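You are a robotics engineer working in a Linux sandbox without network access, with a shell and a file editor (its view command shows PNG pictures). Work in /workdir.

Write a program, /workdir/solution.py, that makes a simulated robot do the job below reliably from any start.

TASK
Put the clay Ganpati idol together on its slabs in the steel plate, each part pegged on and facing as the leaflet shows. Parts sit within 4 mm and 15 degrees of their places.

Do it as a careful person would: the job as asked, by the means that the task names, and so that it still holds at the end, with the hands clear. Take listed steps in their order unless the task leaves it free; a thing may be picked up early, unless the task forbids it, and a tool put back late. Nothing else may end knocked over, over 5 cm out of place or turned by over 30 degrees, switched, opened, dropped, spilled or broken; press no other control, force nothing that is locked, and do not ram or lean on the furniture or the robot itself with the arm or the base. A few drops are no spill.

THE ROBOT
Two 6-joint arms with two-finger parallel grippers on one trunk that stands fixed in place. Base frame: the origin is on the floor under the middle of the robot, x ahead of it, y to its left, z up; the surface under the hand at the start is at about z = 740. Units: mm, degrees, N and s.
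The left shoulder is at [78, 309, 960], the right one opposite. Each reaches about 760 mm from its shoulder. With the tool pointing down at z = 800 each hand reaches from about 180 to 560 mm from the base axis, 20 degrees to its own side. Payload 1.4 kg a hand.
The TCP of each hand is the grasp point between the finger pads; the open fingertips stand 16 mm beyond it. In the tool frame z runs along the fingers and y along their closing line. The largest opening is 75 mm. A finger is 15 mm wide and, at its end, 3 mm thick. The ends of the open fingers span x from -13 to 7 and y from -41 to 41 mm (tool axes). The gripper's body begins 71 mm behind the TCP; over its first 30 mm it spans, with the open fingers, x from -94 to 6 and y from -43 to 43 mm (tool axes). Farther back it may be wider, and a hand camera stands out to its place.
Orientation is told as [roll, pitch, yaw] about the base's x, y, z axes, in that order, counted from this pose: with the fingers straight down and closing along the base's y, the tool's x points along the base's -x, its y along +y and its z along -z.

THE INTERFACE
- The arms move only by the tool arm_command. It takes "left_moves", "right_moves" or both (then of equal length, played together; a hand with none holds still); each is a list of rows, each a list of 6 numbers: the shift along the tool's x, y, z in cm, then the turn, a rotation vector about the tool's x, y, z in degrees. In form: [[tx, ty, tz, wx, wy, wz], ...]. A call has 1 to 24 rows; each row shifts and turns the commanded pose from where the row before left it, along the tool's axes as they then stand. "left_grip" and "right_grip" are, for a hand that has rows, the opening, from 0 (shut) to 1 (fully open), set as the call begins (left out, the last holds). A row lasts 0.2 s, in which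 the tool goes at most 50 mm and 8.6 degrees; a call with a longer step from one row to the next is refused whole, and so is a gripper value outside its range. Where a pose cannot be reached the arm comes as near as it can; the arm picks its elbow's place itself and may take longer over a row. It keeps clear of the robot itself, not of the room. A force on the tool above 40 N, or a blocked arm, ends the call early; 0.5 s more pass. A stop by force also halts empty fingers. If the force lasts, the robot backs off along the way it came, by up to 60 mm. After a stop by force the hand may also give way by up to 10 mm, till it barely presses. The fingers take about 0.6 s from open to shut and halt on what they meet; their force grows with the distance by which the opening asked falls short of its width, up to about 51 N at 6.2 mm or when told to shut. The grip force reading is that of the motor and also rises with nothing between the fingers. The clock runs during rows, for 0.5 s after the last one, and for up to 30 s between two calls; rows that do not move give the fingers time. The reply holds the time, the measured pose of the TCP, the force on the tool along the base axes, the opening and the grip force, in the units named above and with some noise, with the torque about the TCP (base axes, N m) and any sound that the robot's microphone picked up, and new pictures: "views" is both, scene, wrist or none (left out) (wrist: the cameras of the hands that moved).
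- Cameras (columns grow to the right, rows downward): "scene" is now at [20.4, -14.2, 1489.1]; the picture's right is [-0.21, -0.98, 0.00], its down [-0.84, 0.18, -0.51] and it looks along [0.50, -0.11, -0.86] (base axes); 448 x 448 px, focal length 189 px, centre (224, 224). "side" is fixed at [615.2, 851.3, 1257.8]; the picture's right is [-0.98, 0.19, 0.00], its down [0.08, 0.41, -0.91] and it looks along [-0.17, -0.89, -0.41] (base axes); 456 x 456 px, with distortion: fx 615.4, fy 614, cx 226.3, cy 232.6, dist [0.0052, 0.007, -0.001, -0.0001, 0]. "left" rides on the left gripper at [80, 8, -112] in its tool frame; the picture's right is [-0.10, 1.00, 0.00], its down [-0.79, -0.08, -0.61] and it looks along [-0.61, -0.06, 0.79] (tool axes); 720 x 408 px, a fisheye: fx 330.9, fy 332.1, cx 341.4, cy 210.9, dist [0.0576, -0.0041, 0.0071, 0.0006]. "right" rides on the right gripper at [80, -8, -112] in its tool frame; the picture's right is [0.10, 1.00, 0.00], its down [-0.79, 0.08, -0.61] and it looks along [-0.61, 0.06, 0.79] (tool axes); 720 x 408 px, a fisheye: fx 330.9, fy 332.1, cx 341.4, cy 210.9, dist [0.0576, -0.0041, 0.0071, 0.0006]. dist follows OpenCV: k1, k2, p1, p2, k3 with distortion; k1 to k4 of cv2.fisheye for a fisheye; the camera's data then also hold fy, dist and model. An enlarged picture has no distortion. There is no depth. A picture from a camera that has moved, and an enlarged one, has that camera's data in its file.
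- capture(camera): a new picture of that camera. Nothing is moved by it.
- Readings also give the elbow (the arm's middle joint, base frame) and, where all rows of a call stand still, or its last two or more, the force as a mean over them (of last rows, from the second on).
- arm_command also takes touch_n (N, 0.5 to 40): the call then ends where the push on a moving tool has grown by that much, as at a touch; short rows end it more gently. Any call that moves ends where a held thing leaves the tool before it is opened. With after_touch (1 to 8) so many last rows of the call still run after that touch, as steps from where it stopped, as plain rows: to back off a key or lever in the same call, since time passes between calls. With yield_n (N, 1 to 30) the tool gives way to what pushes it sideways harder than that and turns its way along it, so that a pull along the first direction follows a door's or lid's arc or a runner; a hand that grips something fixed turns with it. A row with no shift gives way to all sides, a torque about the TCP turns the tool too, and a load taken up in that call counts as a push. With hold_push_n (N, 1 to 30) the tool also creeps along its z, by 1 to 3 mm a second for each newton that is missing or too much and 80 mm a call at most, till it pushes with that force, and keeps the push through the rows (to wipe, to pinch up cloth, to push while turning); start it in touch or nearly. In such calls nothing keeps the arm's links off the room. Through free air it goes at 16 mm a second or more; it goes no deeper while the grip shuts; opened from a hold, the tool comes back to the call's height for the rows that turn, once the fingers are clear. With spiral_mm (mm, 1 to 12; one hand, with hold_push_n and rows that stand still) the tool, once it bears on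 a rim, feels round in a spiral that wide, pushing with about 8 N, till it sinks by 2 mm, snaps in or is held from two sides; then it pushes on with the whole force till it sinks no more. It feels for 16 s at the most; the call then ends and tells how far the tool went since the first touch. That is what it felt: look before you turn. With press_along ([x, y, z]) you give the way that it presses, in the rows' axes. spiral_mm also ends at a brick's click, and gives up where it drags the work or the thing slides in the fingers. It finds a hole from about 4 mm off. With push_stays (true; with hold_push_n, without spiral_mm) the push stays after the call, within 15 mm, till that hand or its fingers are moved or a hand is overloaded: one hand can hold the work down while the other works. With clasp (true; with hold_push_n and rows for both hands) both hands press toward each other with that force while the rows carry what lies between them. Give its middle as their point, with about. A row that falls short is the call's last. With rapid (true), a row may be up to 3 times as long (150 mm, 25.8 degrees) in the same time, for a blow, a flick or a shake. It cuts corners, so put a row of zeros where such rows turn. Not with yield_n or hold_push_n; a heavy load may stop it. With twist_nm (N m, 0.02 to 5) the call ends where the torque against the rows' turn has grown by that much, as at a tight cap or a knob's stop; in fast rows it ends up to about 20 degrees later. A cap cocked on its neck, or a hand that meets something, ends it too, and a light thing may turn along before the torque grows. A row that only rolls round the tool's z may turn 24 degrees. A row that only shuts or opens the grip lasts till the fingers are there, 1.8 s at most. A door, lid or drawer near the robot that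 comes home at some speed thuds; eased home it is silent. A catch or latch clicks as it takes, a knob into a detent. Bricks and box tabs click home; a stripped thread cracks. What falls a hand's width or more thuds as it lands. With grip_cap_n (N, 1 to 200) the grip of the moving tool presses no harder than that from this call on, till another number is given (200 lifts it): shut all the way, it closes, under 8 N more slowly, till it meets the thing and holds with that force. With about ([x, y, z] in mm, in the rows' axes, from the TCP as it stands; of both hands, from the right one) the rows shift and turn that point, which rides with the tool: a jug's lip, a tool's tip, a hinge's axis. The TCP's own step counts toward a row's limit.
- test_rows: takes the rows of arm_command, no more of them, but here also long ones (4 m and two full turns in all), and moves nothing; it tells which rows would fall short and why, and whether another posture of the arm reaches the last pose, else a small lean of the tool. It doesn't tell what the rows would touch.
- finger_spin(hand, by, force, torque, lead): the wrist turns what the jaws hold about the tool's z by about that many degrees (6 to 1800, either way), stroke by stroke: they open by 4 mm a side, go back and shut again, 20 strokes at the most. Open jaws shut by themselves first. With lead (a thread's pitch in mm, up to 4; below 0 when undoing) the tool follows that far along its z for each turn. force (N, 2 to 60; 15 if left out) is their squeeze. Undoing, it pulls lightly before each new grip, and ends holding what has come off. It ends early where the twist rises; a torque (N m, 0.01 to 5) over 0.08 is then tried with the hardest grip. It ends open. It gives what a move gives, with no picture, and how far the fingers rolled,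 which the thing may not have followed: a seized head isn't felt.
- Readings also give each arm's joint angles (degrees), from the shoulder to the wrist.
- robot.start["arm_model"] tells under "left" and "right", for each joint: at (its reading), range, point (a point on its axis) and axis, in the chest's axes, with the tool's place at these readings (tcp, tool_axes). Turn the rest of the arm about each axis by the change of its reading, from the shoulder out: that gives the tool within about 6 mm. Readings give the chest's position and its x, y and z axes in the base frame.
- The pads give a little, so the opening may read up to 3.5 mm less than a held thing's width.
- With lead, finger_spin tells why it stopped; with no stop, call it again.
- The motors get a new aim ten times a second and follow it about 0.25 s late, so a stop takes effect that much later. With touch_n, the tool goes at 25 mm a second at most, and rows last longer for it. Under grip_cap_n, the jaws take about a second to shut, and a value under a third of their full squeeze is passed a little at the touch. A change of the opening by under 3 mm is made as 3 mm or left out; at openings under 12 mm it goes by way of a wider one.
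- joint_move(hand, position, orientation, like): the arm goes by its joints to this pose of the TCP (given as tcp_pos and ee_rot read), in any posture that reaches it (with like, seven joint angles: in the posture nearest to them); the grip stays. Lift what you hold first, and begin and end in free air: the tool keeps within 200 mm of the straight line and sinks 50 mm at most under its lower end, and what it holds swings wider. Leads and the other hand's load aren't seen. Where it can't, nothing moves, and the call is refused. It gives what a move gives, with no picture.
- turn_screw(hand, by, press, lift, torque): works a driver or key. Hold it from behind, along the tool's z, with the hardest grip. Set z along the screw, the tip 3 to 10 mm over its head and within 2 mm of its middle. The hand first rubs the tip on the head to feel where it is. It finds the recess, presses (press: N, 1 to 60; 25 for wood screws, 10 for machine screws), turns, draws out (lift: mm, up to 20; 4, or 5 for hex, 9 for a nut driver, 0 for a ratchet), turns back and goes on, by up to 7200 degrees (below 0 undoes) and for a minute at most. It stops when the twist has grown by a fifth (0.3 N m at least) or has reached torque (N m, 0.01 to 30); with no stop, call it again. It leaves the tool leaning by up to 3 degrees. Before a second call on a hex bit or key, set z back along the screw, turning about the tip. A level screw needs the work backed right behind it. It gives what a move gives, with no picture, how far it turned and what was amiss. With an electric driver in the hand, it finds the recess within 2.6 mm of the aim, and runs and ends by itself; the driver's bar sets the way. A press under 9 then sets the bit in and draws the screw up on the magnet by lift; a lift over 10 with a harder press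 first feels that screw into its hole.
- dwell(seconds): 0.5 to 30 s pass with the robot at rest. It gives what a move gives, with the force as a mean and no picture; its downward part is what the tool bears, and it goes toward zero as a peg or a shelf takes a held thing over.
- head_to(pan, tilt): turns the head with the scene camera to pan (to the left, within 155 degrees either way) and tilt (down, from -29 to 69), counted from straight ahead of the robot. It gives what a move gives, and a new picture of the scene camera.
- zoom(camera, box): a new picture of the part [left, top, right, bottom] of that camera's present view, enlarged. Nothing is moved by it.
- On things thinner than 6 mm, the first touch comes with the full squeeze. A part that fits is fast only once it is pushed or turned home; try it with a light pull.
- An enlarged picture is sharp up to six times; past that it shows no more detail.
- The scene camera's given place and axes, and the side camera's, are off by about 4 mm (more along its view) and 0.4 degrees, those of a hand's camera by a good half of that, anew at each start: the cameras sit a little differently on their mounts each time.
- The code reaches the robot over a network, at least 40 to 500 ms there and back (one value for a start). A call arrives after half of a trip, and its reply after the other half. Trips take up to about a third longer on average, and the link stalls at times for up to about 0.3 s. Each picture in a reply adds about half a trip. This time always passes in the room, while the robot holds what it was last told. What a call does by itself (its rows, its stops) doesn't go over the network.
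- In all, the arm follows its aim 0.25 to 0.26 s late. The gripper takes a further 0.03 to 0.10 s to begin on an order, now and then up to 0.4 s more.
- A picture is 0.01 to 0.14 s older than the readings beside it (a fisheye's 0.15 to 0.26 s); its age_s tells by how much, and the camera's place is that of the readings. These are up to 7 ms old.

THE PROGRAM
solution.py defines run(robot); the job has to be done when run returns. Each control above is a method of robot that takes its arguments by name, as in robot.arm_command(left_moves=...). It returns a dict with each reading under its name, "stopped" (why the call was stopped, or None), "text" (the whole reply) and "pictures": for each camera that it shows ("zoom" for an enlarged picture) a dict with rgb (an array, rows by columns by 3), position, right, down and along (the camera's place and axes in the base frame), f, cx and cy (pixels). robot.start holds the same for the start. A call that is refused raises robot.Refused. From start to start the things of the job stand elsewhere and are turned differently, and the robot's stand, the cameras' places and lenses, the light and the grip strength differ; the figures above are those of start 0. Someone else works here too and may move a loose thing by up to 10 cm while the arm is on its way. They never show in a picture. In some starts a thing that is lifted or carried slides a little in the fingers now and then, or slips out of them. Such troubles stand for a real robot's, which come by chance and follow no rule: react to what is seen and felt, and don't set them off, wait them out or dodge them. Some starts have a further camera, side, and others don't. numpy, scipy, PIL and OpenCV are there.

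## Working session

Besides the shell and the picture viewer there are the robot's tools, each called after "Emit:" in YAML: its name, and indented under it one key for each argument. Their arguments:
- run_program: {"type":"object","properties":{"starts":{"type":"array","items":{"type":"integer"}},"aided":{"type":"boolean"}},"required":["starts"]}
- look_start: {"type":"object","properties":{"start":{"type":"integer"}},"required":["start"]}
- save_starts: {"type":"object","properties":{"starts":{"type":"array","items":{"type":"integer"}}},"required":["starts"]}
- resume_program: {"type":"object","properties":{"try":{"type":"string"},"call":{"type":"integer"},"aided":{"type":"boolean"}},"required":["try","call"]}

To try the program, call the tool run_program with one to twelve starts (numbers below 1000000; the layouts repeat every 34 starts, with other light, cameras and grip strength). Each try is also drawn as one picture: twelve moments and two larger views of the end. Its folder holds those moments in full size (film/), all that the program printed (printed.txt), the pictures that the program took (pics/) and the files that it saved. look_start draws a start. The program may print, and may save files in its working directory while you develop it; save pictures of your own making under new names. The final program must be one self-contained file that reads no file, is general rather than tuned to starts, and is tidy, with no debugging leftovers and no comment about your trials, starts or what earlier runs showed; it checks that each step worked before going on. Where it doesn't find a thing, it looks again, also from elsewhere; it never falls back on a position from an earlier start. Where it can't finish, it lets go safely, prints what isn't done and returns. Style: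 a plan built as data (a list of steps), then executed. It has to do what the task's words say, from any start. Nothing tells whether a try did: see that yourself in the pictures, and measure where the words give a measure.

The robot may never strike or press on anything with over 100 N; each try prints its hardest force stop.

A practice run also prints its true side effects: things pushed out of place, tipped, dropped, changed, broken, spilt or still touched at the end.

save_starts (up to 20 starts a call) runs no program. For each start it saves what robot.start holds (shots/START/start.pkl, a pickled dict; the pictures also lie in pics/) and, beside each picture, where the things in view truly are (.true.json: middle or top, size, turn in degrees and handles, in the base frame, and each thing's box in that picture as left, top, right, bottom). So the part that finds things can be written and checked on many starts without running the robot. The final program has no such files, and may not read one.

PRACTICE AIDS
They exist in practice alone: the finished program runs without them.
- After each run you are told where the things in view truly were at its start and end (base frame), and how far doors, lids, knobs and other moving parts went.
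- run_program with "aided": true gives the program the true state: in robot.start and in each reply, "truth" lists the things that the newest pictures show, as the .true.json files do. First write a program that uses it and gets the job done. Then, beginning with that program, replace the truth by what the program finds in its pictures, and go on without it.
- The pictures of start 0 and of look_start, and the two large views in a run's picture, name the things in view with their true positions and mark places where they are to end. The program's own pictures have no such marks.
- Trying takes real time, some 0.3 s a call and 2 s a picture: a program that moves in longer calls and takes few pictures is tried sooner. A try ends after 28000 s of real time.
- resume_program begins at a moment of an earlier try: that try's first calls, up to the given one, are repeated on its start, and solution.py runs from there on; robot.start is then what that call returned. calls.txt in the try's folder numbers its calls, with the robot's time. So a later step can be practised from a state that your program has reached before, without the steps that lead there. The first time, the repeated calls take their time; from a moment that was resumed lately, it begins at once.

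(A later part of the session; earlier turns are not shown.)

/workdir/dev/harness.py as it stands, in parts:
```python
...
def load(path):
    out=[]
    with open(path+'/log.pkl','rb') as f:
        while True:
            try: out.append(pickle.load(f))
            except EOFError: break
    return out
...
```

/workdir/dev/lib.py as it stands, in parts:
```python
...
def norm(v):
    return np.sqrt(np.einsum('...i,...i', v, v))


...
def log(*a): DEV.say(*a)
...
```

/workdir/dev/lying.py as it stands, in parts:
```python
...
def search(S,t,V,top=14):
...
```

```bash
cd /workdir && python dev/show.py 028_start148 c 2756 2776 | cut -c1-200; cat src/60_arm.py; cat dev/devrun.py | head -80
```

```text
2759 33.1 6.157167332883958 0.0 [0.1 0.1 0.3]
2760 23.0 0.4208260571733876 0.9 [-3.2  0.2  0.2]
2761 11.4 2.1259606694784834 0.3 [-3.8  0.2  1.4]
2762 0.5 2.010843585444493 0.4 [-0.8  0.7  0.2]
2764 18.2 0.25839566329958935 0.0 [-1.   0.4  0.3]
2765 14.0 1.2189019091020095 0.8 [ 0.8 -0.4 -0.1]
2766 8.5 2.028206672018342 0.2 [-2.2  0.7  0. ]
2767 3.8 0.8858450840357988 0.6 [-0.4  0.6 -0.1]
2768 -0.0 0.5492017663842425 0.6 [-2.   0.9  0.8]
2771 14.0 5.55555424028711e-15 0.0 [-1.3  0.4  0.8]
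2772 11.4 2.9035134902439568 0.9 [ 4.1 -0.5 -1.4]
2773 8.1 2.8764020778024637 1.1 [ 1.1 -0.4 -0.8]
2774 5.1 3.1336156161859403 1.6 [ 1.3  0.4 -1.1]
2775 0.4 1.1708477587005794 0.4 [ 3.9 -1.6 -0.2]

# ======================================================================== driving one arm

STILL = [0.0] * 6
FRICTION = np.array([0.19, 0.4, 0.26, 0.22, 0.25, 0.25])
SOFTNESS = np.array([0.46, 0.46, 0.4, 4.6, 4.0, 4.0])
CLAY_DENSITY = 2.3e-6
PARKED = np.array([100, -10, 105, 75, 0, 0.0])


def stations_along(hand, poses, mm):
    """Poses, a row apart, that lead through the given ones at so many mm a row, easing in and out.

    No joint is hurried, since the arm would swing past its aim."""
    poses = np.array(poses)
    steps = inv(poses[:-1]) @ poses[1:]
    rows = [norm(steps[:, :3, 3]) / mm, norm(rotvec(steps[:, :3, :3])) / min(7.8, mm / 4),
            abs(np.diff(ik(hand, poses)[0], axis=0)[:, :3]).max(1) / 6.5]
    way = np.cumsum(np.r_[0, np.max(rows, 0)])
    for count in itertools.count(1):
        speeds = np.minimum(0.4 * np.minimum(np.arange(count) + 1, count - np.arange(count)), 1)
        if speeds.sum() >= way[-1]:
            places = np.interp(np.cumsum(speeds[:-1]) / speeds.sum() * way[-1], way, np.arange(len(poses)))
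            return [*(between(poses[int(at)], poses[int(at) + 1], at % 1) for at in places), poses[-1]]


def rows_to(aim, stations):
    """The rows that lead from an aim through stations, rounded as the robot takes them, and the aim they end at."""
    rows = []
    for station in stations:
        step = inv(aim) @ station
        rows.append(np.round(np.r_[step[:3, 3] / 10, rotvec(step[:3, :3])], 2))
        aim = aim @ pose(turn(rows[-1][3:]), 10 * rows[-1][:3])
    return [row.tolist() for row in rows], aim


class Arm:
    """One arm, moved in true joint angles and true poses.

    aim is the pose that its motors were last told, load the piece that it holds, told in the tool's axes."""

    def __init__(self, robot, hand):
        self.robot, self.hand = robot, hand
        self.lens = View.of(robot.start['pictures'][hand])
        self.aim, self.aim_known = read_pose(robot.start, hand), False
        self.model = ArmModel(hand, inv(self.aim) @ self.lens.T)
        self.other, self.load, self.barred = None, None, np.zeros((0, 6))
        self.note(robot.start)

    def note(self, reply):
        self.reply, self.motors = reply, ik(self.hand, read_pose(reply, self.hand))[0]
        self.gap = reply[self.hand + '_finger_gap']
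        self.force = np.array(reply.get(self.hand + '_mean force', reply[self.hand + '_ft_force']))  # dev
        return reply

    @property
    def lag(self):
        return ik(self.hand, self.aim)[0] - self.motors

    @property
    def posture(self):
        return self.motors + sag(self.hand, self.motors) + backlash(self.lag)

    @property
    def q(self):
        return self.posture + self.model.zeros

    @property
    def tool(self):
        return self.model.tool(self.q)

    @property
    def held(self):
        return Piece(self.load.kind, self.tool @ self.load.T)

    def solve(self, T):
        """True joint angles for tool poses, and their margin from the limits and from postures that were refused."""
        q, margin = self.model.solve(T)
        return q, np.minimum(margin, norm(q[..., None, :] - self.barred).min(-1, initial=100) - 8)

    def leeway(self, q, gap, obstacles, fine=True, load=None):
        """How far the fingers and a load keep from obstacles; gaps count the less the farther up the arm they lie."""
        links, fingers = self.model.links(q), finger_balls(gap, fine)
        if load:
            fingers = np.r_[fingers, carried(load.T, balls_round(load.solid, load.radius / 40 if fine else 6))]
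        return np.min([clearance(obstacles, carried(links[6], fingers), ROOMY),
                       clearance(obstacles, carried(links[6], wrist_balls(fine)), 2 * ROOMY + 5) / 2 - 2.2,
                       clearance(obstacles, link_balls(links), 3 * ROOMY + 6) / 3 - 2], 0)

    def allowed(self, q):
        """Whether the hand keeps off the robot's body and its own upper arm."""
        links = self.model.links(q)
        hand = carried(links[6], np.r_[finger_balls(60, False), wrist_balls(False)])
        upper_arm = limb(apply(inv(links[1]), hand[..., :3]), (0, 0, 0, 38), (0, 0, 264, 38))
        return (np.minimum(robot_body(hand[..., :3]), upper_arm) > hand[..., 3]).all(-1)

    def obstacles(self, T=None):
        """What the other arm has to keep clear of, as this one stands or with its tool at T; the load comes last."""
        links = self.model.links(self.q if T is None else self.model.solve(T)[0])
        return [Balls(np.r_[link_balls(links), carried(links[6], WRIST_MOTORS)] + [0, 0, 0, 20]),
                *hand_bodies(links[6], self.gap),
                *([Piece(self.load.kind, links[6] @ self.load.T)] if self.load else [])]

    def call(self, rows, grip=None, **options):
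        if grip is not None:
            options[self.hand + '_grip'] = float(np.clip(grip / 75, 0, 1))
        reply = self.note(self.robot.arm_command(**{self.hand + '_moves': rows}, **options))
        if reply['stopped'] or 'out of reach' in reply['text']:
            self.aim, self.aim_known = fk(self.hand, self.motors), False
        return reply

    def wait(self, rows=3, **options):
        return self.call([STILL] * rows, **options)

    def recover_aim(self):
        """After a stop the robot keeps an aim of its own; telling it the pose that it has makes the aim known."""
        if not self.aim_known:
            reply = self.wait(1)
            try:
                self.note(self.robot.joint_move(hand=self.hand, position=reply[self.hand + '_tcp_pos'],
                                                orientation=reply[self.hand + '_ee_rot']))
            except self.robot.Refused:
                return
            self.aim, self.aim_known = read_pose(reply, self.hand), True

    def send(self, aims, mm=40, test=False):
        """Leads the motors' aim through the poses; a stop on the way is a trouble."""
        stations = stations_along(self.hand, [self.aim, *aims], mm)
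        for first in range(0, len(stations), 24):
            rows, aim = rows_to(self.aim, stations[first:first + 24])
            if test:
                self.test(rows, stations[first:first + 24])
            reply = self.call(rows)
            if reply['stopped']:
                self.wait(6, grip=0 if self.load else None)
                raise Upset(f'the {self.hand} arm {reply["stopped"]}')
            if 'out of reach' in reply['text']:
                raise OutOfReach(f'the {self.hand} arm fell short')
            self.aim = aim

    def test(self, rows, stations):
        """Raises OutOfReach, and bars that posture from now on, if one of the rows would fall short."""
        text = self.robot.test_rows(**{self.hand + '_moves': rows})['text']
        if 'every row is in reach' not in text:
            number = re.search(r'row (\d+)', text)
            motors = ik(self.hand, stations[min(int(number[1]), len(rows)) - 1 if number else -1])[0]
            self.barred = np.r_[self.barred, [motors + sag(self.hand, motors) + self.model.zeros]]
            raise OutOfReach(f'the {self.hand} arm cannot go that way')

    def aim_for(self, q, lead=0.0):
        """The aim that brings the arm to true joint angles, although its soft joints give way to a load."""
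        motors = self.model.motors(q) + lead
        if self.load:
            weight = 6, apply(self.load.T, self.load.solid.centroid), CLAY_DENSITY * self.load.solid.volume
            motors -= SOFTNESS * gravity(self.hand, motors, [weight])
        return fk(self.hand, np.clip(motors, LIMITS[:, 0] + 0.4, LIMITS[:, 1] - 0.4))

    def follow(self, path, mm):
        """Goes through true joint angles (n, 6)."""
        self.send(self.aim_for(np.asarray(path)), mm, test=True)

    def steer(self, T, mm=14, since=None, bias=0.0):
        """A straight step to a true pose. The aim leads each joint that is to move by what its friction takes.

        It stops short of a stretched elbow, with which the arm would be unsteady."""
        q = self.model.solve(T)[0]
        lead = FRICTION * np.tanh(3 * (q - (self.q if since is None else since)) / FRICTION)
        aim = self.aim_for(q, lead + bias)
        while ik(self.hand, aim)[0][2] < STRETCHED + 2:
            aim = shifted(aim, 0.3 * unit(SHOULDER[self.hand] - backed(aim, 166)[:3, 3]))
        self.send([aim], mm)

    def creep(self, goal, way, step, within=np.inf, guided=0.0, give=3.5, point=0 * Z, feel=(), amiss=None):
        """Goes along a line to a goal in short steps, till it trails by give; tells how far short of it the tool is.

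        A point of the tool gets within so many mm of its line before the goal, or before a last stretch on which
        something guides it. Held up at the mouth of that stretch, it tries the sideways shifts in feel.
        It also stops where amiss, asked with the way that is left, says so."""
        def on_line(short):
            return shifted(goal, -short * way)

        told, bias, waits, feel = (goal - self.tool)[:3, 3] @ way, np.zeros(6), 0, list(feel)
        for count in range(70):
            off = apply(goal, point) - apply(self.tool, point)
            left, aside = off @ way, norm(np.cross(off, way))
            keep('creep', left, aside, left - told, self.force)  # dev
            free = left > guided - 3.5 or not guided
            linger = free and left < guided + 1 and aside > within and waits < 6
            if left - told > give:
                if free and feel:
                    self.steer(shifted(on_line(told), feel.pop(0)), 1.5, None, bias)
                    continue
                self.steer(shifted(self.tool, 0.5 * way), 2, self.model.solve(shifted(self.tool, 0.5 * way))[0])
                break
            if left < 0.7 and not linger or amiss and amiss(left):
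                break
            if count and free:
                bias += 0.2 * (self.model.solve(on_line(left))[0] - self.q)
            since = None if free else self.model.solve(on_line(told))[0]
            waits += linger
            told -= 0 if linger else min(step, left - guided if left > guided + 1 else left)
            self.steer(on_line(told), max(step / 2, 1), since, bias)
        return left

    def settle(self):
        """Waits till the arm is at rest."""
        for _ in range(4):
            before = self.tool
            self.wait(2)
            if norm((self.tool - before)[:3, 3]) < 0.6:
                break

    def look(self, centre, radius, scale=None):
        """An enlarged picture of a ball round a point, at so many pixels a mm if that is given."""
        view = enlarge(self.robot, self.hand, self.lens.at(self.tool @ self.model.mount), centre, radius)
        self.motors = ik(self.hand, view.T @ inv(self.model.nominal_mount))[0]
        view = view.at(self.tool @ self.model.mount)
        view.hand = self.hand
        view.hidden_by = hand_bodies(self.tool, self.gap)[1:] + hand_bodies(self.other.tool, self.other.gap)
        return view.facing(centre, radius, scale) if scale else view


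def enlarge(robot, camera, lens, centre, radius):
    height, width = lens.rgb.shape[:2]
    uv = lens.project(centre)
    half = int(np.clip(radius * lens.scale(centre), width / 12, height / 2))
    left, top = (int(np.clip(middle - half, 0, size - 2 * half)) for middle, size in zip(uv, (width, height)))
    return View.of(robot.zoom(camera=camera, box=[left, top, left + 2 * half, top + 2 * half])['pictures']['zoom'])
"""Development wrapper: logs calls, keeps pictures of the fits, saves and restores the job's state."""
import sys,os,pickle,time,traceback; sys.path.insert(0,'/workdir/dev')
import numpy as np, cv2
np.set_printoptions(precision=1,suppress=True,linewidth=220)
def kname(L,solid):
    for n in 'SLABS BOLSTER BELLY RIGHT_LEG LEFT_LEG CHEST BLESSING_ARM OPEN_ARM HEAD TRUNK EAR CROWN MOUSE MODAK HALO FINGER WRIST'.split():
        if getattr(L,n).__dict__.get('solid') is solid: return n
def pv(L,v): return dict(jpg=cv2.imencode('.jpg',v.rgb,[cv2.IMWRITE_JPEG_QUALITY,96,cv2.IMWRITE_JPEG_SAMPLING_FACTOR,cv2.IMWRITE_JPEG_SAMPLING_FACTOR_444])[1],T=v.T,f=v.f,c=v.c,hand=v.hand,hidden=[(kname(L,b.solid),b.T) for b in v.hidden_by])
def pp(L,p): return p and (kname(L,p.solid),p.T,p.share,p.sure)
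def up(L,t):
    if t is None: return None
    p=L.Piece(getattr(L,t[0]),t[1],t[2]); p.sure=t[3]; return p
def dump(L,job):
    r=job.room
    return dict(boards=[(b.T,b.half) for b in r.boards],furniture=[(b.T,b.half) for b in r.furniture],loose=[pp(L,p) for p in r.loose],seated={n:pp(L,p) for n,p in r.seated.items()},
        planner=job.planner and (job.planner.step.name,job.planner.lying,[]),arms=[dict(errors=a.model.errors,mount=a.model.nominal_mount,lens=(a.lens.f,a.lens.c,a.lens.fisheye),aim=a.aim,known=a.aim_known,load=pp(L,a.load),barred=a.barred,motors=a.motors,gap=a.gap) for a in job.rig.arms],
        scene_error=job.scout.scene_error,inspected=list(job.scout.inspected))
def restore(L,job,d):
    r=L.Room(np.eye(4),[L.Box(*b) for b in d['boards']],[L.Box(*b) for b in d['furniture']]); r.loose=[up(L,t) for t in d['loose']]; r.seated={n:up(L,t) for n,t in d['seated'].items()}; job.rig.room=r
    for a,s in zip(job.rig.arms,d['arms']):
        a.model.nominal_mount=s['mount']; a.model.set(s['errors']); a.lens=L.View(np.zeros((408,720,3),np.uint8),np.eye(4),*s['lens']); a.aim,a.aim_known,a.load,a.barred,a.motors,a.gap=s['aim'],s['known'],up(L,s['load']),s['barred'],s['motors'],s['gap']
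    if job.holder: job.holder.load.sure=True
    if job.holder and d.get('planner'): n,T,c=d['planner']; job.planner=L.Planner(job.rig.arms,r,L.STEPS[n],L.Piece(job.holder.load.kind,T),[])
    r.furniture=[L.Box(L.shifted(b.T,-23*L.Z),b.half-[8,8,0]) if abs(b.T[2,3]-695)<6 else b for b in r.furniture]
    job.scout.scene_error,job.scout.inspected=d['scene_error'],d['inspected']
class Rec:
    def __init__(s,robot,L):
        s.r=robot; s.L=L; s.start=robot.start; s.Refused=robot.Refused; s.n=0; s.troubles=0; s.cap=1e9; s.last=robot.start; s.f=open('log.pkl','ab'); s.rec('start',{},robot.start); L.DEV.say=s.say; L.DEV.keep=s.keep
    def put(s,e): pickle.dump(e,s.f); s.f.flush()
    def rec(s,name,args,r):
        e={k:v for k,v in r.items() if k!='pictures' and (k!='text' or r.get('stopped') or name=='test_rows' or 'sound' in v or 'reach' in v)}; e.update(_name=name,_args=args,_n=s.n,pictures={k:{**p,'rgb':None} for k,p in r.get('pictures',{}).items()}); s.put(e)
    def say(s,*a):
        s.troubles+=a[0]=='TROUBLE'
        with open('say.txt','a') as f: print(s.n,'t%.0f'%s.last.get('t',0),*(round(float(x),2) if isinstance(x,float) else x for x in a),file=f)
    def keep(s,what,*a):
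        L=s.L; e=dict(_name=what,_n=s.n,t=s.last.get('t'))
        if what=='creep': e.update(v=a)
        elif what=='state': e.update(state=dump(L,a[0]),step=a[1].name); s.say('STATE',a[1].name,'cpu %.0f'%time.process_time())
        elif what=='plan': e.update(view=pv(L,a[0]),loose=[pp(L,p) for p in a[1].loose])
        elif what=='confirm': e.update(shots=[dict(view=pv(L,v),things={'p':pp(L,a[0])[:2]},blockers=[(kname(L,b.solid),b.T) for b in a[2] if hasattr(b,'solid')],matches={}) for v in L.close_ups(a[0],a[1])],share=a[0].share)
        else: e.update(shots=[dict(view=pv(L,sh.view),T0=sh.picture.T,things={(n if isinstance(n,str) else 'p'):(kname(L,so),L.end_of(ch)) for n,(so,ch) in sh.things.items()},
             blockers=[(kname(L,b.solid),b.T) for b in sh.blockers if b not in sh.picture.hidden_by and hasattr(b,'solid')],matches={(n if isinstance(n,str) else 'p'):m for n,m in sh.matches.items()}) for sh in a[0]])
        s.put(e)
    def __getattr__(s,name):
        def f(**a):
            if s.last.get('t',0)>s.cap or os.path.exists('/workdir/KILL'): s.say('CAP'); raise SystemExit
            try: r=getattr(s.r,name)(**a)
            except s.Refused as e: s.say('REFUSED',name,str(e)[:200]); raise
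            s.n+=1
            if 't' in r and 'left_tcp_pos' in r: s.last=r
            if r.get('stopped'): s.say('STOPPED',r['stopped'][:160])
            s.rec(name,a,r); return r
        return f
def main(robot,L,steps=99,state=None,only=None,cap=5400,troubles=18):
    r=Rec(robot,L)
    try:
        if state:
            folder,n=state; E=[]
            with open(folder+'/log.pkl','rb') as f:
                while not (E and E[-1]['_name']=='state' and E[-1]['_n']>=n): E.append(pickle.load(f))
            r.start={**robot.start,'pictures':pickle.load(open('/workdir/shots/0/start.pkl','rb'))['pictures']}
            L.Job.prepare=lambda job:restore(L,job,E[-1]['state']) or True
        if only:
            def pick(job):
                s=next((s for s in L.PLAN if s.name in only and s.name not in job.room.seated and job.setbacks[s.name]<L.PATIENCE),None)
                if s is None: raise SystemExit
                return s
            L.Job.next_step=pick; cap,troubles=600+450*len(only),6
        go=L.Job.advance
        def limited(job,step):
            if len(job.room.seated)>steps or os.path.exists('/workdir/STOP') or r.troubles>=troubles: raise SystemExit
            go(job,step)
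        L.Job.advance=limited; r.cap=r.start.get('t',0)+cap
        L.run(r)
    except SystemExit: pass
    except Exception: r.say(traceback.format_exc()); print(traceback.format_exc()[-600:])
    r.say('END cpu %.0f'%time.process_time())
```

```bash
cd /workdir && cat > tmp/raw.py <<'E'
import sys,pickle,numpy as np
np.set_printoptions(precision=1,suppress=True,linewidth=200)
run,a,b,h=sys.argv[1],int(sys.argv[2]),int(sys.argv[3]),sys.argv[4]
with open(f'/workdir/runs/{run}/log.pkl','rb') as f:
    while True:
        try: e=pickle.load(f)
        except EOFError: break
        if e['_n']>b: break
        if e['_n']>=a and h+'_tcp_pos' in e and e['_name']!='zoom':
            A=e['_args']; rows=A.get(h+'_moves',[])
            print(e['_n'],e['_name'][:5],len(rows),A.get(h+'_grip'),e[h+'_tcp_pos'],e[h+'_ee_rot'],e[h+'_ft_force'],e[h+'_finger_gap'],e[h+'_finger_force'],e[h+'_joint angles'],e.get('stopped') or '')
E
python tmp/raw.py 028_start148 2766 2771 right; python tmp/raw.py 028_start148 2897 2901 right; grep -n "def crown" -A12 src/42_shapes.py; grep -n "^CROWN" src/43_parts.py; python dev/show.py 028_start148 2764 2893 2932
```

```text
2766 arm_c 4 None [724.5, -445.8, 780.3] [7.2, -53.0, -18.8] [-2.2, 0.7, 0.0] 38.7 0.1 [-13.3, 73.8, 0.0, 47.2, 5.8, 87.2, 3.3] 
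2767 arm_c 5 None [727.5, -448.7, 777.2] [7.2, -52.9, -18.9] [-0.4, 0.6, -0.1] 38.7 0.0 [-13.5, 75.5, 0.0, 44.4, 6.8, 87.2, 3.3] 
2768 arm_c 4 None [730.4, -449.0, 774.7] [7.2, -52.8, -18.6] [-2.0, 0.9, 0.8] 38.7 0.0 [-13.5, 77.2, 0.0, 41.5, 8.3, 86.9, 3.1] 
2769 arm_c 3 0.0 [741.5, -450.9, 791.5] [7.7, -56.1, -18.8] [0.2, 0.1, -0.1] 0.0 40.1 [-13.4, 76.9, 0.0, 40.3, 6.4, 86.8, 3.0] 
2770 arm_c 2 None [741.5, -450.9, 791.5] [7.7, -56.1, -18.8] [0.5, 0.2, 1.3] 0.0 40.0 [-13.4, 76.9, 0.0, 40.3, 6.4, 86.8, 3.0] 
2771 arm_c 1 0.5170358634682257 [735.7, -449.1, 784.7] [7.5, -54.1, -18.5] [0.1, -0.7, 0.6] 39.1 0.1 [-13.4, 77.1, 0.0, 40.2, 8.4, 86.7, 3.0] 
2897 arm_c 4 None [717.1, -446.7, 764.0] [7.4, -48.2, -29.5] [-4.5, 0.6, 0.6] 46.6 0.0 [-11.9, 77.5, 0.0, 40.4, 13.8, 95.8, 11.7] 
2898 arm_c 3 None [718.8, -445.6, 764.8] [7.4, -48.1, -29.4] [-0.6, 0.6, 0.4] 46.6 0.0 [-11.8, 78.1, 0.0, 38.8, 14.8, 95.8, 11.7] 
2899 arm_c 3 0.0 [718.2, -445.6, 763.5] [7.5, -48.4, -29.4] [0.4, -0.9, 0.6] 40.1 17.3 [-11.8, 77.7, 0.0, 40.1, 13.6, 95.7, 11.7] 
2900 arm_c 2 None [718.2, -445.6, 763.5] [7.5, -48.4, -29.4] [1.5, -0.4, 0.1] 40.1 17.2 [-11.8, 77.7, 0.0, 40.1, 13.6, 95.7, 11.7] 
2901 arm_c 1 0.6245236348488679 [717.6, -445.4, 763.2] [7.3, -48.0, -29.3] [-0.7, 0.4, 0.3] 47.2 0.0 [-11.8, 77.9, 0.0, 39.7, 14.3, 95.7, 11.7] 
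78:def crown(p):
79-    return lathe(p, (21.6, -22), (21.8, -12.9), (17.7, -11), (18.2, -5.2), (13.3, -2), (13.6, 2.5), (8.0, 7.5),
80-                 (7.6, 11.0), (3.1, 15.2), (1.1, 21.3))
81-
82-
83-def modak(p):
84-    return lathe(p, (13 / 2, -11), (9.5, -7.8), (9.6, -1.7), (6.2, 4.4), (1.2, 10.8))
85-
86-
87-def mouse(p):
88-    body = egg(p, (4.6, 0.7, -2.3), (14.2, 9.2, 10.6))
89-    snout = limb(p, (-7.7, 0.7, 2.9, 6.6), (-18.3, 0.7, 3.8, 2.2))
90-    ears = egg(mirror(p - (0, 0.7, 0), Y), (-6.6, 4.8, 8.8), (1.1, 2.7, 3.1))
31:CROWN = Kind(crown, (-22, -22, -22), (22, 22, 22), (0, 0, -21.5), ROUND)
```

```bash
cd /workdir && sed -n 1,125p src/54_grasps.py; for r in runs/02[678]_start*; do grep -A14 "PICK crown" $r/say.txt | grep "PICK\|gripped" | tr '\n' ' ' | sed 's/[0-9]* t[0-9]* //g' | cut -c1-200; echo; done | grep -v "^$"
```

```text
# ======================================================================== ways to hold a part

STAND_OFF = 50.0
TO_TAKE, TO_LEAVE = 12.0, 7.0
PINCH, HALO_DISC = np.array([1.0, 0, 6]), np.array([0, 0.4, 27.6])
ON_THE_PAD = np.array([[1, 0, 1], [1, 0, 7], [1, 0, 11], [1, 0, 13.5], [5, 0, 12]])
FINGER_CORNERS = np.array([[7, 2, 16, 0], [-4, 2, 16, 0], [7, 22, -55, 0], [-47, 13, -29, 0], [-90, 20, -55, 0.0]])
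WRIST_CORES = np.array([[-80, 30, -74, 14], [-80, -30, -74, 14], [-8, 30, -74, 14], [-8, -30, -74, 14],
                        [87, 0, -121.5, 14], *WRIST_MOTORS])


@functools.cache
def pinches(kind):
    """Pairs of spots on a part's skin that flat pads can squeeze, with the line of each squeeze and its cost."""
    solid = kind.solid
    random = np.random.default_rng(0)
    starts, normals = np.split(random.choice(np.c_[solid.points, solid.normals], 16000), 2, 1)
    lines = normals + random.normal(0, 0.1, normals.shape)
    lines[abs(lines[:, 2]) < 0.12, 2] = 0
    lines = unit(lines)
    ends = starts - 2 * lines
    for _ in range(24):
        ends += solid.distance(ends)[:, None] * lines
    across = bearing(*np.meshgrid(np.arange(0, 180, 6), np.arange(-75, 76, 15))).reshape(-1, 3)
    upper = starts[starts[:, 2] > starts[:, 2].min() + 5]
    extremes = np.array([upper[[(upper @ line).argmax(), (upper @ line).argmin()]] for line in across])
    skews = np.r_[angle(normals, lines) + angle(solid.slope(ends), -lines),
                  1.5 * angle(extremes[:, 0] - extremes[:, 1], across)]
    spots, lines = np.r_[np.stack([starts, ends], 1), extremes][skews < 28], np.r_[lines, across][skews < 28]
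    skews = skews[skews < 28]
    middles, widths = spots.mean(1), np.einsum('ij,ij->i', spots[:, 0] - spots[:, 1], lines)
    ring = 2.2 * bearing(np.arange(0, 360, 45), 0) @ np.swapaxes(frame(lines, [1, 0.3, 0.2]), 1, 2)
    sharp = solid.distance(spots[:, :, None] + ring[:, None]).max(2)
    lever = abs(np.einsum('ij,ij->i', kind.hole - middles, np.cross(lines, kind.way_in)))
    costs = ((skews / 12) ** 2 + (norm(np.cross(solid.centroid - middles, lines)) / (6 + solid.radius / 3)) ** 2
             + (lever / 14) ** 2 + 2 * np.minimum(sharp.max(1), 1) ** 2)
    good = (widths > 4) & (widths < 63) & (sharp.min(1) < 1)
    return spots[good], lines[good], widths[good], costs[good]


def spread_pinches(kind, up):
    """The best pinch of each neighbourhood; those come first that are level as the part lies or as it will stand."""
    spots, lines, widths, costs = pinches(kind)
    turns, middles = rot(Z, np.arange(kind.alike) * 360 / kind.alike), spots.mean(1)
    ranks = np.where(costs < 10, costs + np.minimum(12 * abs(lines @ np.c_[Z, up]).min(1), 2.5), np.inf)
    while np.isfinite(ranks.min()):
        k = ranks.argmin()
        yield spots[k], lines[k], widths[k], costs[k]
        for R in turns:
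            spacing = 2 + kind.solid.radius / (4 if abs(lines[k, 2]) > 0.8 or kind is HALO else 8)
            near = norm(middles - R @ middles[k]) < spacing
            ranks[near & (abs(lines @ R @ lines[k]) > 0.96)] = np.inf


def on_the_pad(x, z):
    return (x < 5.5) & (z < 14.5) & (z - x < 18)


def grasps_of(kind, up):
    """Poses of a part in the tool's axes in which the fingers can take it, with the width and the cost of each.

    up is the way up in the part's axes as it lies."""
    swing, flip = (a.ravel() for a in np.meshgrid(np.arange(0, 360, 12), [0, 180]))
    in_tool = pose((rot(Z, flip) @ rot(Y, swing))[:, None], ON_THE_PAD).reshape(-1, 4, 4)
    skin, found = thinned(kind.solid.points, 2500), []
    for spots, line, width, cost in spread_pinches(kind, up):
        to_pinch = inv(pose(frame(line, -up if abs(line @ up) < 0.9 else up[[1, 2, 0]])[:, [1, 2, 0]], spots.mean(0)))
        points, (x, _, z) = apply(to_pinch, skin), apply(in_tool @ to_pinch, spots).T
        fits = on_the_pad(x, z).all(0)
        edges = (z.max(0) / 10) ** 4 + (np.maximum(x.max(0), 0) / 4.4) ** 4
        fits &= WRIST.solid.distance(apply(in_tool, points[:150])).min(1) > 9
        points = mirror(apply(in_tool, points[abs(points[:, 1]) > width / 2 - 1][:300]), Y) - Y * width / 2
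        for spare, least in ((3, 0.5), (TO_TAKE, 2.5)):
            fits &= FINGER.solid.distance(points - Y * spare / 2).min(1, initial=9) > least
        edges += np.maximum(3 - FINGER.solid.distance(points[:, points[0, :, 1] > 2]).min(1, initial=3), 0)
        found += [(G @ to_pinch, width, cost + edge) for G, edge in zip(in_tool[fits], edges[fits])]
    return found


def slipperiness(piece, grasps, widths):
    """What it costs that a part is apt to turn or slip in grasps.

    The trunk slips when held by its tail, an ear when held by the end of its root. The heavy halo needs the pads well
    inside its disc; pinched askew, it turns the board that it is pegged on."""
    pads = apply(inv(grasps), PINCH)
    if piece.kind is TRUNK:
        return 6 * (widths < 7.5) + (np.minimum(pads[:, 2] + 15, 0) / 12) ** 2
    if piece.kind is EAR:
        return 12 * (widths < 20) * (abs(grasps[:, 1, 1]) < 0.7)
    if piece.kind is not HALO:
        return 25 * (widths < 6.5)
    x, _, z = (pads - HALO_DISC).T
    sound = (abs(grasps[:, 1, 1]) > 0.95) & (np.hypot(x, z) < 42)
    skew = np.degrees(np.arccos(np.minimum(abs(grasps[:, 1, 1]), 1)))
    return np.where(sound, (x / 15) ** 2 + (skew / 4) ** 2, 25 if piece.T[2, 2] < 0.75 else 200)


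def squared(kind, grasp):
    """A part's pose in the tool's axes once the pads have shut on it: the halo's flat faces turn into them."""
    if kind is not HALO or abs(grasp[1, 1]) < 0.95:
        return grasp
    grasp = turned(grasp, np.degrees(np.cross(grasp[:3, 1] * np.sign(grasp[1, 1]), Y)), PINCH)
    return shifted(grasp, -apply(grasp, HALO_DISC)[1] * Y)


def alike_poses(kind, T, most=ROUND):
    """The poses (alike, ..., 4, 4) in which a part looks as it does at T."""
    count = min(kind.alike, most)
    return np.array([T @ pose(rot(Z, 360 * k / count)) for k in range(count)])


def backed(tools, distance):
    return tools @ pose(p=-np.multiply.outer(distance, Z))


def crowding(gaps):
    """What it costs to come so near to something with the fingers."""
    return np.where(gaps > 0.3, 9 / (np.clip(gaps, 0, 8) + 1) - 1, np.inf)


class Visits:
    """What it costs an arm to take or leave a part with its tool at each pose of a table; a column's rows are choices.

    The empty hand comes or goes along its fingers, opened by spare; the loaded one by lift. Costs are first told by
PICK crown right 43 48 gripped 43.4 41.6 16.9 [0.3 0.3 0.2] 
PICK crown right 43 37 gripped 43.4 41.9 19.8 [ 0.2  1.3 -0.2] 
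PICK crown right 43 48 gripped 43.4 42.0 16.5 [-0.4  0.5 -0.9] 
PICK crown right 43 23 gripped 43.4 41.6 16.7 [-0.  -1.   0.4] 
PICK crown right 43 47 gripped 43.4 41.6 16.6 [ 0.1 -1.  -1.3] 
PICK crown right 27 55 gripped 26.9 0.0 0.6 [ 9.8 -7.5 14.8] PICK crown right 43 48 gripped 43.4 41.8 16.6 [-0.4 -0.8 -0.6] 
PICK crown right 43 35 gripped 43.4 41.9 16.8 [ 0.5 -0.1 -0.6] 
PICK crown right 43 47  gripped 43.4 41.8 19.7 [ 1.  -0.1 -0.5] 
PICK crown right 43 47  gripped 43.4 41.8 19.8 [ 0.2  0.  -0.5] 
PICK crown right 43 24  gripped 43.4 41.9 16.5 [ 1.1 -0.6 -0. ] 
PICK crown right 33 62  gripped 33.1 0.0 41.4 [3.4 0.7 4.4] PICK crown right 33 54  gripped 33.1 0.0 41.4 [ 0.6 -1.5  2.6] PICK crown right 33 62  gripped 33.2 0.0 0.0 [ 0.5 -0.3  1.3] PICK modak righ
PICK crown right 43 23  gripped 43.4 41.9 18.7 [ 1.  -0.4 -0.2] 
PICK crown right 43 11  gripped 43.4 41.8 16.2 [-0.4  0.3 -1.6] 
PICK crown right 43 11  gripped 43.4 41.9 16.8 [ 0.6 -0.  -0.5] 
PICK crown right 43 36  gripped 43.4 41.6 16.9 [ 0.7 -1.9  0.4] 
PICK crown right 43 35  gripped 43.4 42.0 19.8 [ 1.2  0.8 -0.2] 
PICK crown right 43 12  gripped 43.4 42.0 16.9 [-0.7  0.3 -1.6] 
PICK crown right 43 36  gripped 43.4 41.9 16.3 [-0.1 -0.4 -0.7] 
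PICK crown right 43 48  gripped 43.4 42.0 16.8 [0.8 0.4 0.1] 
PICK crown right 27 53  gripped 26.8 0.0 40.0 [11.2 -2.3 17.2] PICK crown right 33 53  gripped 33.0 0.0 20.9 [12.4 -1.5 18.8] PICK crown right 33 53  gripped 32.8 0.0 10.9 [ 9.2 -0.6 13.3] PICK crown 
PICK crown right 43 12  gripped 43.4 42.0 15.9 [-0.9  0.4 -0.4] 
PICK crown right 43 48  gripped 43.4 41.7 15.6 [ 1.4 -0.8 -0.1] 
PICK crown right 43 35  gripped 43.4 41.6 16.9 [ 0.7  0.1 -0.1] 
PICK crown right 43 11  gripped 43.4 41.7 16.2 [ 0.2 -1.2 -1.4] 
PICK crown right 43 36  gripped 43.4 41.8 18.7 [ 1.3 -0.3 -0.5] 
PICK crown right 43 12  gripped 43.4 41.8 16.5 [-0.2  0.2 -1.7] 
PICK crown right 43 48  gripped 43.4 41.5 16.3 [ 0.  -0.5 -1.3] 
```

```bash
cd /workdir && python tmp/raw.py 028_start148 353 358 right | cut -c1-130; python - <<'E'
import json,glob,numpy as np,os
out=[]
for s in range(34):
    fs=glob.glob(f'/workdir/shots/{s}/*.true.json')+glob.glob(f'/workdir/shots/{s}/pics/*.true.json')
    seen={}
    for f in fs:
        d=json.load(open(f)); d=d if isinstance(d,list) else d.get('things',d)
        for t in d:
            p=t.get('middle') or t.get('top')
            if p: seen[t['name']+str(np.round(p))]=(t['name'],p)
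    far=[(round(min(np.hypot(p[0]-60,p[1]-300),np.hypot(p[0]-60,p[1]+300))),n) for n,p in seen.values() if p[2]<800 and p[2]>735 and any(k in n for k in 'crown trunk head modak mouse ear bolster leg arm chest belly'.split())]
    print(s,sorted(far)[::-1][:2],end='; ')
E
grep -h "left the tool" runs/02[3-8]_start*/say.txt | grep TROUBLE | wc -l; for r in runs/02[3-8]_start*; do grep "left the tool" $r/say.txt | grep TROUBLE | awk -v r=${r#runs/} '{print r,$1,$4,$5}'; done | tr '\n' ';'; grep -l "nowhere to be seen" runs/02[3-8]_start*/say.txt
```

```text
353 arm_c 5 None [372.4, -9.7, 805.3] [2.5, -23.3, -6.1] [0.1, -0.5, -0.9] 44.6 18.9 [44.9, 34.1, 0.0, 101.3, 27.5, 106.2, 48.1] 
354 arm_c 2 None [372.4, -9.6, 805.2] [2.5, -23.3, -6.1] [0.1, -0.3, -1.3] 44.6 18.9 [44.9, 34.1, 0.0, 101.3, 27.5, 106.2, 48.1] 
357 arm_c 5 None [355.1, -10.1, 893.6] [2.6, -23.0, -6.3] [-0.5, -0.1, -0.5] 25.4 0.0 [46.5, 24.2, 0.0, 94.7, 44.6, 106.5, 49.9] s
358 arm_c 6 0.0 [355.2, -10.1, 893.4] [2.5, -23.0, -6.2] [0.2, 0.4, -0.4] 0.0 23.6 [46.6, 24.3, 0.0, 94.7, 44.6, 106.5, 49.9] 
0 []; 1 []; 2 []; 3 []; 4 []; 5 []; 6 []; 7 []; 8 []; 9 []; 10 []; 11 []; 12 []; 13 []; 14 []; 15 []; 16 []; 17 []; 18 []; 19 []; 20 []; 21 []; 22 []; 23 []; 24 []; 25 []; 26 []; 27 []; 28 []; 29 []; 30 []; 31 []; 32 []; 33 []; 16
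025_start61 361 left bolster;025_start63 1527 trunk the;025_start63 1707 right ear;026_start33 204 right bolster;026_start33 280 right bolster;026_start33 458 left bolster;026_start33 996 mouse the;026_start89 813 chest the;026_start97 750 left leg;026_start97 1904 right ear;027_start137 1488 right ear;028_start148 362 left bolster;028_start149 1458 left ear;028_start150 1127 head the;028_start150 1691 right ear;028_start150 1775 right ear;runs/026_start97/say.txt
runs/028_start148/say.txtgrep: runs/024_start27/say.txt: No such file or directory
```

```bash
cd /workdir && sed -n 165,236p src/54_grasps.py; sed -n 1,96p src/62_routes.py; cat tmp/p1.py
```

```text
        total = costs + sum(visit.cost.min(0) for visit in visits)
        order = np.argsort(total)[:np.isfinite(total).sum()]
        known = np.all([visit.checked[visit.cost[:, order].argmin(0), order] for visit in visits], 0)
        if known[:count].all():
            break
        for visit in visits:
            rows = np.argsort(visit.cost[:, order[~known][:32]], 0)[:1 + 32 // (~known).sum()]
            visit.check(rows.ravel(), np.resize(order[~known][:32], rows.size))
    return order[known][:count], total[order[known][:count]]


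def resemble(grasps, grasp):
    return ((np.einsum('ijk,jk', grasps[:, :3, :3], grasp[:3, :3]) > 2.9)
            & (norm(inv(grasps)[:, :3, 3] - inv(grasp)[:3, 3]) < 10))


def varied(visits, grasps, costs, count):
    """The cheapest of the grasps for a visit, leaving out those that are much like a cheaper one; and their costs."""
    costs, chosen, totals = costs.copy(), [], []
    while len(chosen) < count and len((batch := cheapest([visits], 30, costs))[0]):
        for k, total in zip(*batch):
            if np.isfinite(costs[k]):
                chosen, totals = chosen + [k], totals + [total]
                costs[resemble(grasps, grasps[k])] = np.inf
    return np.array(chosen, int), np.array(totals)


def squeezed(solid, skin, grasp):
    """A grasp centred on what lies between the fingers, with its width and cost. skin holds points and their normals.

    The flat faces of the halo turn into the pads when they are pinched askew."""
    points = apply(grasp, skin[:, :3])
    covered = np.flatnonzero(on_the_pad(points[:, 0], points[:, 2]))
    if len(covered) < 20 or WRIST.solid.distance(points[:150]).min() < 9:
        return grasp, 0.0, np.inf
    ends = covered[np.argsort(points[covered, 1])][[[0, 1, 2, 3], [-1, -2, -3, -4]]]
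    spots, normals = points[ends].mean(1), skin[ends, 3:].mean(1) @ grasp[:3, :3].T
    line = spots[1] - spots[0]
    if solid is HALO.solid and abs(grasp[1, 1]) > 0.95:
        line = grasp[:3, 1] * line[1] / grasp[1, 1]
    skew = max(angle([-normals[0], normals[1], Y], line).max(), angle(normals[1] - normals[0], Y))
    lever = norm(np.cross(points.mean(0) - spots.mean(0), unit(line))) / (6 + solid.radius / 3)
    cost = 6 + (skew / 9) ** 2 + lever ** 2 + 30 * (skew > 25) + 100 * (not 4 < line[1] < 63)
    return shifted(grasp, -spots[:, 1].mean() * Y), line[1], cost


def makeshift_grasps(arm, piece, usual, lift, obstacles):
    """Like grasps_of, for a part that is hard to get at: poses that the arm can take are tried, and the best varied.

    The first ones are the usual grasps set askew, and poses that point away from the shoulder."""
    solid, outward, count = piece.solid, piece.centre - SHOULDER[arm.hand], 40000
    spread = RANDOM.choice([0.3, 1], count)
    axes = (rot(Z, np.degrees(np.arctan2(outward[1], outward[0])) + spread * RANDOM.laplace(0, 40, count))
            @ rot(Y, spread * RANDOM.triangular(-43, 0, 52, count) - 52) @ DOWN @ rot(Z, RANDOM.laplace(0, 20, count)))
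    tools = RANDOM.permutation(np.r_[
        pose(axes, apply(piece.T, RANDOM.choice(solid.points, count)) - axes @ [3, 0, 12]),
        RANDOM.choice(alike_poses(piece.kind, piece.T), count) @ inv(RANDOM.choice(usual, count))
        @ nudge(RANDOM.normal(0, (10, 6, 10, 2, 1, 3), (count, 6)))])
    skin, found = thinned(np.c_[solid.points, solid.normals], 3000), []
    for _ in range(4):
        tools = tools[np.isfinite(Visits(arm, tools[None], 0, 0, 0, lift, obstacles).cost[0])][:800]
        if not len(tools):
            break
        grasps, widths, costs = map(np.array, zip(*(squeezed(solid, skin, grasp) for grasp in inv(tools) @ piece.T)))
        totals = costs + slipperiness(piece, grasps, widths)
        visits = Visits(arm, piece.T @ inv(grasps)[None], widths, totals, TO_TAKE, lift, obstacles)
        best = np.argsort(visits.cost[0])[:120]
        visits.check(0 * best, best)
        found += [(grasps[k], widths[k], costs[k]) for k in best if visits.cost[0, k] < np.inf]
        parents = tools[np.argsort(np.minimum(visits.cost[0] + 20 * ~visits.checked[0], totals + 40))[:40]]
        tools = RANDOM.choice(parents, 6000) @ nudge(RANDOM.normal(0, (3, 2, 4, 2, 1, 2), (6000, 6)))
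    return found

# ======================================================================== how a part gets to its place

LIFT = 45 * Z
EASY = 7.0


@dataclass
class Route:
    """What to do with a part held in one of some grasps: 'seat' it, 'rest' it or 'pass' it on, with the tool at a pose.

    To pass it, the other hand takes it in the grasp given by onward, at a width."""
    cost: float
    grasp: int
    action: str
    tool: np.ndarray
    onward: np.ndarray = None
    width: float = 0.0


def seat_choices(kind, seat):
    """The poses (n, 1, 4, 4) in which a part can go onto its peg, and their costs.

    The halo stands farthest off; it may lean forward till it is let go."""
    if kind is HALO:
        leans = np.array([[0], [1.5], [3]])
        return seat @ pose(rot(X, leans), kind.hole) @ pose(p=np.negative(kind.hole)), 3 * leans
    seats = alike_poses(kind, seat)[:, None]
    return seats, np.minimum(angle(seats[..., :3, 1], seat[:3, 1]) / 4, 5) * (kind is BELLY)


class Planner:
    """Weighs the ways to bring a piece to the seat of a step: at once, by way of the table, or from hand to hand.

    The grasps that were tried before cost more, and so does a change of grasp with each of them.
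    If daring, it also weighs grasps that are apt to slip. With keep_off, the piece is only to be put aside, clear of
    those bodies."""

    def __init__(self, arms, room, step, piece, tried, daring=False, keep_off=None):
        self.arms, self.room, self.piece, self.kind, self.keep_off = arms, room, piece, step.kind, keep_off
        self.step, self.lift = step, LIFT[2] * room.way_out(piece)
        self.lying, self.obstacles, self.finals = room.resting(piece), room.obstacles(piece), {}
        self.detour, self.daring, self.begun = 2.0 + 2 * len(tried), daring, Counter()
        self.grasps, self.widths, self.costs = self.ways_to_hold(self.obstacles)
        for grasp in tried:
            self.costs += 4 * np.any([resemble(self.grasps, alike) for alike in alike_poses(step.kind, grasp)], 0)
        self.seats, self.seat_costs = seat_choices(step.kind, room.seat(step))
        self.way_out = -(step.length + 25) * room.seat(step)[:3, :3] @ step.kind.way_in
        self.placings = {arm: self.placing(arm, self.grasps, self.widths, slack=11) for arm in arms}

    def placing(self, arm, grasps, widths, grace=0.0, slack=0.0):
        grasps = np.reshape([squared(self.kind, grasp) for grasp in grasps], (-1, 4, 4))
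        return Visits(arm, self.seats @ inv(grasps), widths, self.seat_costs, TO_LEAVE, self.way_out, self.obstacles,
                      grace, slack)

    def ways_to_hold(self, obstacles):
        """The piece's poses in the tool's axes, the widths there, and their costs."""
        piece = Piece(self.kind, self.lying)
        arm = min(self.arms, key=lambda arm: norm(self.piece.centre - SHOULDER[arm.hand]))
        grasps, widths, costs = map(np.array, zip(*grasps_of(self.kind, self.piece.T[2, :3])))
        sound = slipperiness(piece, grasps, widths) < 100
        found = [*zip(grasps[sound], widths[sound], costs[sound]),
                 *makeshift_grasps(arm, piece, grasps[sound], self.lift, obstacles)]
        grasps, widths, costs = map(np.array, zip(*found))
        costs = np.where(costs < (70 if self.daring else 30), costs + slipperiness(piece, grasps, widths), np.inf)
        return grasps[costs < 100], widths[costs < 100], costs[costs < 100]

    def picks(self, arm, grasps, widths, obstacles):
        tools = alike_poses(self.kind, self.lying)[:, None] @ inv(grasps)
        eyes = (backed(tools, 35) @ arm.model.mount)[..., :3, 3]
        hidden = np.any([thing.hides(eyes.reshape(-1, 3), self.piece.centre)
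                         for thing in self.room.hiding(self.piece)], 0)
        return Visits(arm, tools, widths, 9 * hidden.reshape(eyes.shape[:2]), TO_TAKE, self.lift, obstacles)

    def final_grasps(self, arm):
        if arm not in self.finals:
            self.finals[arm] = varied(self.placings[arm], self.grasps, self.costs, 70)
        return self.finals[arm]

    def first_grasp(self, direct=False):
        """The arm that is to take the piece where it lies, the piece's pose in its tool and the width there, or None.

        If direct, only grasps count in which the piece can be seated."""
        picks = {arm: self.picks(arm, self.grasps, self.widths, self.obstacles) for arm in self.arms}
        options = [(cost, arm, grasp) for arm in self.arms if self.keep_off is None
                   for grasp, cost in zip(*cheapest([picks[arm], self.placings[arm]], 1, self.costs))]
        log('direct', [(round(cost, 1), arm.hand) for cost, arm, _ in options])  # dev
        if not direct and min((cost for cost, _, _ in options), default=np.inf) > EASY + self.detour:
            for arm in self.arms:
                chosen, costs = varied(picks[arm], self.grasps, self.costs, 70)
                routes = self.detours(arm, self.grasps[chosen], self.widths[chosen], costs) if len(chosen) else []
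                options += [(route.cost, arm, chosen[route.grasp]) for route in routes]
                log('detours', arm.hand, len(chosen), [(round(route.cost, 1), route.action) for route in routes])  # dev
        if options:
            _, arm, grasp = min(options, key=lambda option: option[0])
            return arm, inv(picks[arm].best(grasp)) @ self.lying, self.widths[grasp]
"""p1.py run:call[:kind] ... first_grasp at a logged state"""
import sys,time,os; sys.path.insert(0,'/workdir/dev')
from off import *
np.set_printoptions(precision=1,suppress=True,linewidth=200)
L=[]; lib.DEV.say=lambda *a:L.append(' '.join(map(str,a)).replace('np.float64','').replace("'",'').replace('(','').replace(')',''))
for a in sys.argv[1:]:
    run,n,*k=a.split(':'); job,st=job_at(run,int(n)); room=job.room; A=job.rig.arms
    if k: st=STEPS[k[0]]
    p=max([p for p in room.loose if p.kind is st.kind],key=lambda p:p.share); p.sure=True
    for rep in range(1):
        L.clear(); t=time.process_time(); P=Planner(A,room,st,p,[],bool(os.environ.get("DARE"))); f=P.first_grasp()
        if f: G=inv(f[1]); T=P.lying@G; o='%s pad %s z %s y %s w%.0f'%(f[0].hand,apply(G,PINCH),T[:3,2],T[:3,1],f[2])
        else: h=P.hindrance(); o='NONE, hindrance %s'%(h and h[0].kind.shape.__name__)
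        print(a,p.centre.round(),'%.0fs'%(time.process_time()-t),o,'|',' '.join(l for l in L if '[]' not in l),flush=True)
```

```bash
cd /workdir && cat > tmp/slips.py <<'E'
import sys,pickle,glob,numpy as np,re
np.set_printoptions(precision=0,suppress=True,linewidth=200)
for r in sorted(glob.glob('/workdir/runs/02[5-9]_start*')):
    try: ns=[(int(l.split()[0]),re.search(r'\((\w+) hand',l)[1]) for l in open(r+'/say.txt') if 'STOPPED' in l and 'left the tool' in l]
    except Exception: continue
    if not ns: continue
    last={};names=[' '.join(l.split()[3:5]) for l in open(r+'/say.txt') if 'TROUBLE' in l and 'left the tool' in l]
    with open(r+'/log.pkl','rb') as f:
        while True:
            try: e=pickle.load(f)
            except EOFError: break
            if e['_name']=='arm_command':
                for k,(n,h) in enumerate(ns):
                    if e['_n'] in (n+1,n) and e.get('stopped') and 'left the tool' in e['stopped']:
                        rows=np.array(e['_args'][h+'_moves']); row=int(re.search(r'row (\d+)',e['stopped'])[1])
                        print(r[-12:],n,names[k] if k<len(names) else '',np.array(last[h+'_tcp_pos']),np.array(e[h+'_tcp_pos']),'row',row,len(rows),'mm/row',round(10*np.linalg.norm(rows[row-1,:3])))
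                last=e
E
python tmp/slips.py; grep -n "def find_path" -A45 src/*.py | cut -d- -f3- | cut -c1-130; ls shots | head -50 | tr '\n' ' '; ls shots/5 shots/5/pics 2>/dev/null
```

```text
/025_start59 1457  [403. 219. 760.] [408. 216. 767.] row 1 3 mm/row 0
/025_start59 1502  [400. 219. 759.] [406. 216. 769.] row 3 3 mm/row 0
/025_start61 360 left bolster [349.  56. 769.] [349.  56. 805.] row 5 5 mm/row 4
/025_start63 1526 trunk the [450. 117. 833.] [459.  87. 886.] row 4 6 mm/row 26
/025_start63 1706 right ear [360. 261. 772.] [362. 263. 779.] row 4 4 mm/row 1
/026_start33 203 right bolster [528. 244. 783.] [529. 246. 820.] row 5 5 mm/row 4
/026_start33 275 right bolster [540. 259. 818.] [514. 298. 928.] row 6 6 mm/row 11
/026_start33 457 left bolster [459. 434. 770.] [460. 434. 804.] row 5 5 mm/row 4
src/52_room.py:232:def find_path(start, goal, free, hints, tries):
    """The corners of a way through free joint angles, found by two trees that grow toward each other."""
    def grow(tree, target):
        branch = min(tree, key=lambda branch: norm(branch[-1] - target))
        line = joint_line(branch[-1], target)
        reached = np.argmin(np.r_[free(line), False])
        if reached == len(line) or reached > 4:
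            tree.append([*branch, line[-1] if reached == len(line) else line[reached - 3]])
        return reached == len(line)

    trees = [[[start]], [[goal]]]
    if grow(trees[0], goal):
        return [start, goal]
    for tree, targets in zip(trees, hints):
        for target in targets:
            grow(tree, target)
    for k in range(tries):
        mine, other = trees[k % 2], trees[1 - k % 2]
        if k > 1:
            between_ends = start + RANDOM.random((6, 1)) * (goal - start) + RANDOM.normal(0, 12 + k / 4, (6, 6))
            near_tree = RANDOM.choice([branch[-1] for branch in mine], 6) + RANDOM.normal(0, 14, (6, 6)) / EFFORT
            targets = np.clip(near_tree if k % 4 < 2 else between_ends, *LIMITS.T)
            grow(mine, targets[free(targets).argmax()])
        if grow(other, mine[-1][-1]):
            corners = trees[0][-1] + trees[1][-1][-2::-1]
            path = [start]
            while len(corners) > 1:
                corners = corners[next(n for n in range(len(corners) - 1, 0, -1)
                                       if n == 1 or free(joint_line(corners[0], corners[n])).all()):]
                path.append(corners[0])
            return path
    return None
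0 1 10 11 12 13 14 15 16 17 18 19 2 3 4 5 6 7 8 9 shots/5:
pics
start.pkl

shots/5/pics:
000_left.json
000_left.png
000_left.true.json
000_right.json
000_right.png
000_right.true.json
000_scene.json
000_scene.png
000_scene.true.json
000_side.json
000_side.png
000_side.true.jsonTraceback (most recent call last):
  File "/workdir/tmp/slips.py", line 15, in <module>
    rows=np.array(e['_args'][h+'_moves']); row=int(re.search(r'row (\d+)',e['stopped'])[1])
                  ~~~~~~~~~~^^^^^^^^^^^^
KeyError: 'left_moves'
```

```bash
cd /workdir && sed -i "s/if e\['_n'\] in (n+1,n) and/if e['_n'] in (n+1,n) and h+'_moves' in e['_args'] and/" tmp/slips.py && python tmp/slips.py | tail -n +9; head -c 500 shots/5/pics/000_scene.true.json; grep -n "def joint_line" -A6 src/*.py | cut -d- -f3-; grep -n "^EFFORT" src/*.py
```

```text
/026_start89 808 chest the [ 483. -464.  811.] [ 475. -464.  897.] row 5 5 mm/row 11
/026_start97 749 left leg [ 410. -440.  779.] [ 410. -440.  817.] row 5 5 mm/row 4
/026_start97 1899 right ear [ 585. -152.  915.] [ 589. -151.  923.] row 1 12 mm/row 12
027_start137 1487 right ear [447. 348. 767.] [448. 347. 804.] row 5 5 mm/row 4
027_start139 3198  [394. -14. 852.] [390. -15. 851.] row 1 3 mm/row 0
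028_start148 357 left bolster [372. -10. 805.] [355. -10. 894.] row 5 5 mm/row 11
028_start149 1453 left ear [340. 151. 836.] [328. 129. 924.] row 5 5 mm/row 11
028_start150 1126 head the [577.  88. 774.] [579.  89. 815.] row 4 4 mm/row 6
028_start150 1690 right ear [ 435. -591.  792.] [ 436. -589.  827.] row 4 4 mm/row 6
028_start150 1770 right ear [343. 326. 903.] [342. 212. 877.] row 12 17 mm/row 15
{"time_s": 0.0, "things": [{"name": "idol base", "centre": [427.0, -147.0, 760.0], "size": [300.0, 300.0, 40.0], "yaw": -88.0, "tilt": 0, "foot_top_z": [740.0, 780.0], "box": [204, 181, 278, 246]}, {"name": "belly ball", "centre": [428.0, 90.0, 780.0], "size": [56.0, 56.0, 56.0], "yaw": -90.0, "tilt": 0, "foot_top_z": [752.0, 808.0], "box": [174, 212, 188, 225]}, {"name": "chest piece", "centre": [459.0, -457.0, 773.0], "size": [81.0, 44.0, 42.0], "yaw": 90.0, "tilt": 0, "foot_top_z": [752.0, 79src/52_room.py:228:def joint_line(a, b):
    return np.linspace(a, b, int(norm((b - a) * EFFORT) / 1.6) + 2)[1:]


def find_path(start, goal, free, hints, tries):
    """The corners of a way through free joint angles, found by two trees that grow toward each other."""
    def grow(tree, target):
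src/52_room.py:5:EFFORT = np.array([1.2, 1.2, 1, 0.6, 0.5, 0.3])
```

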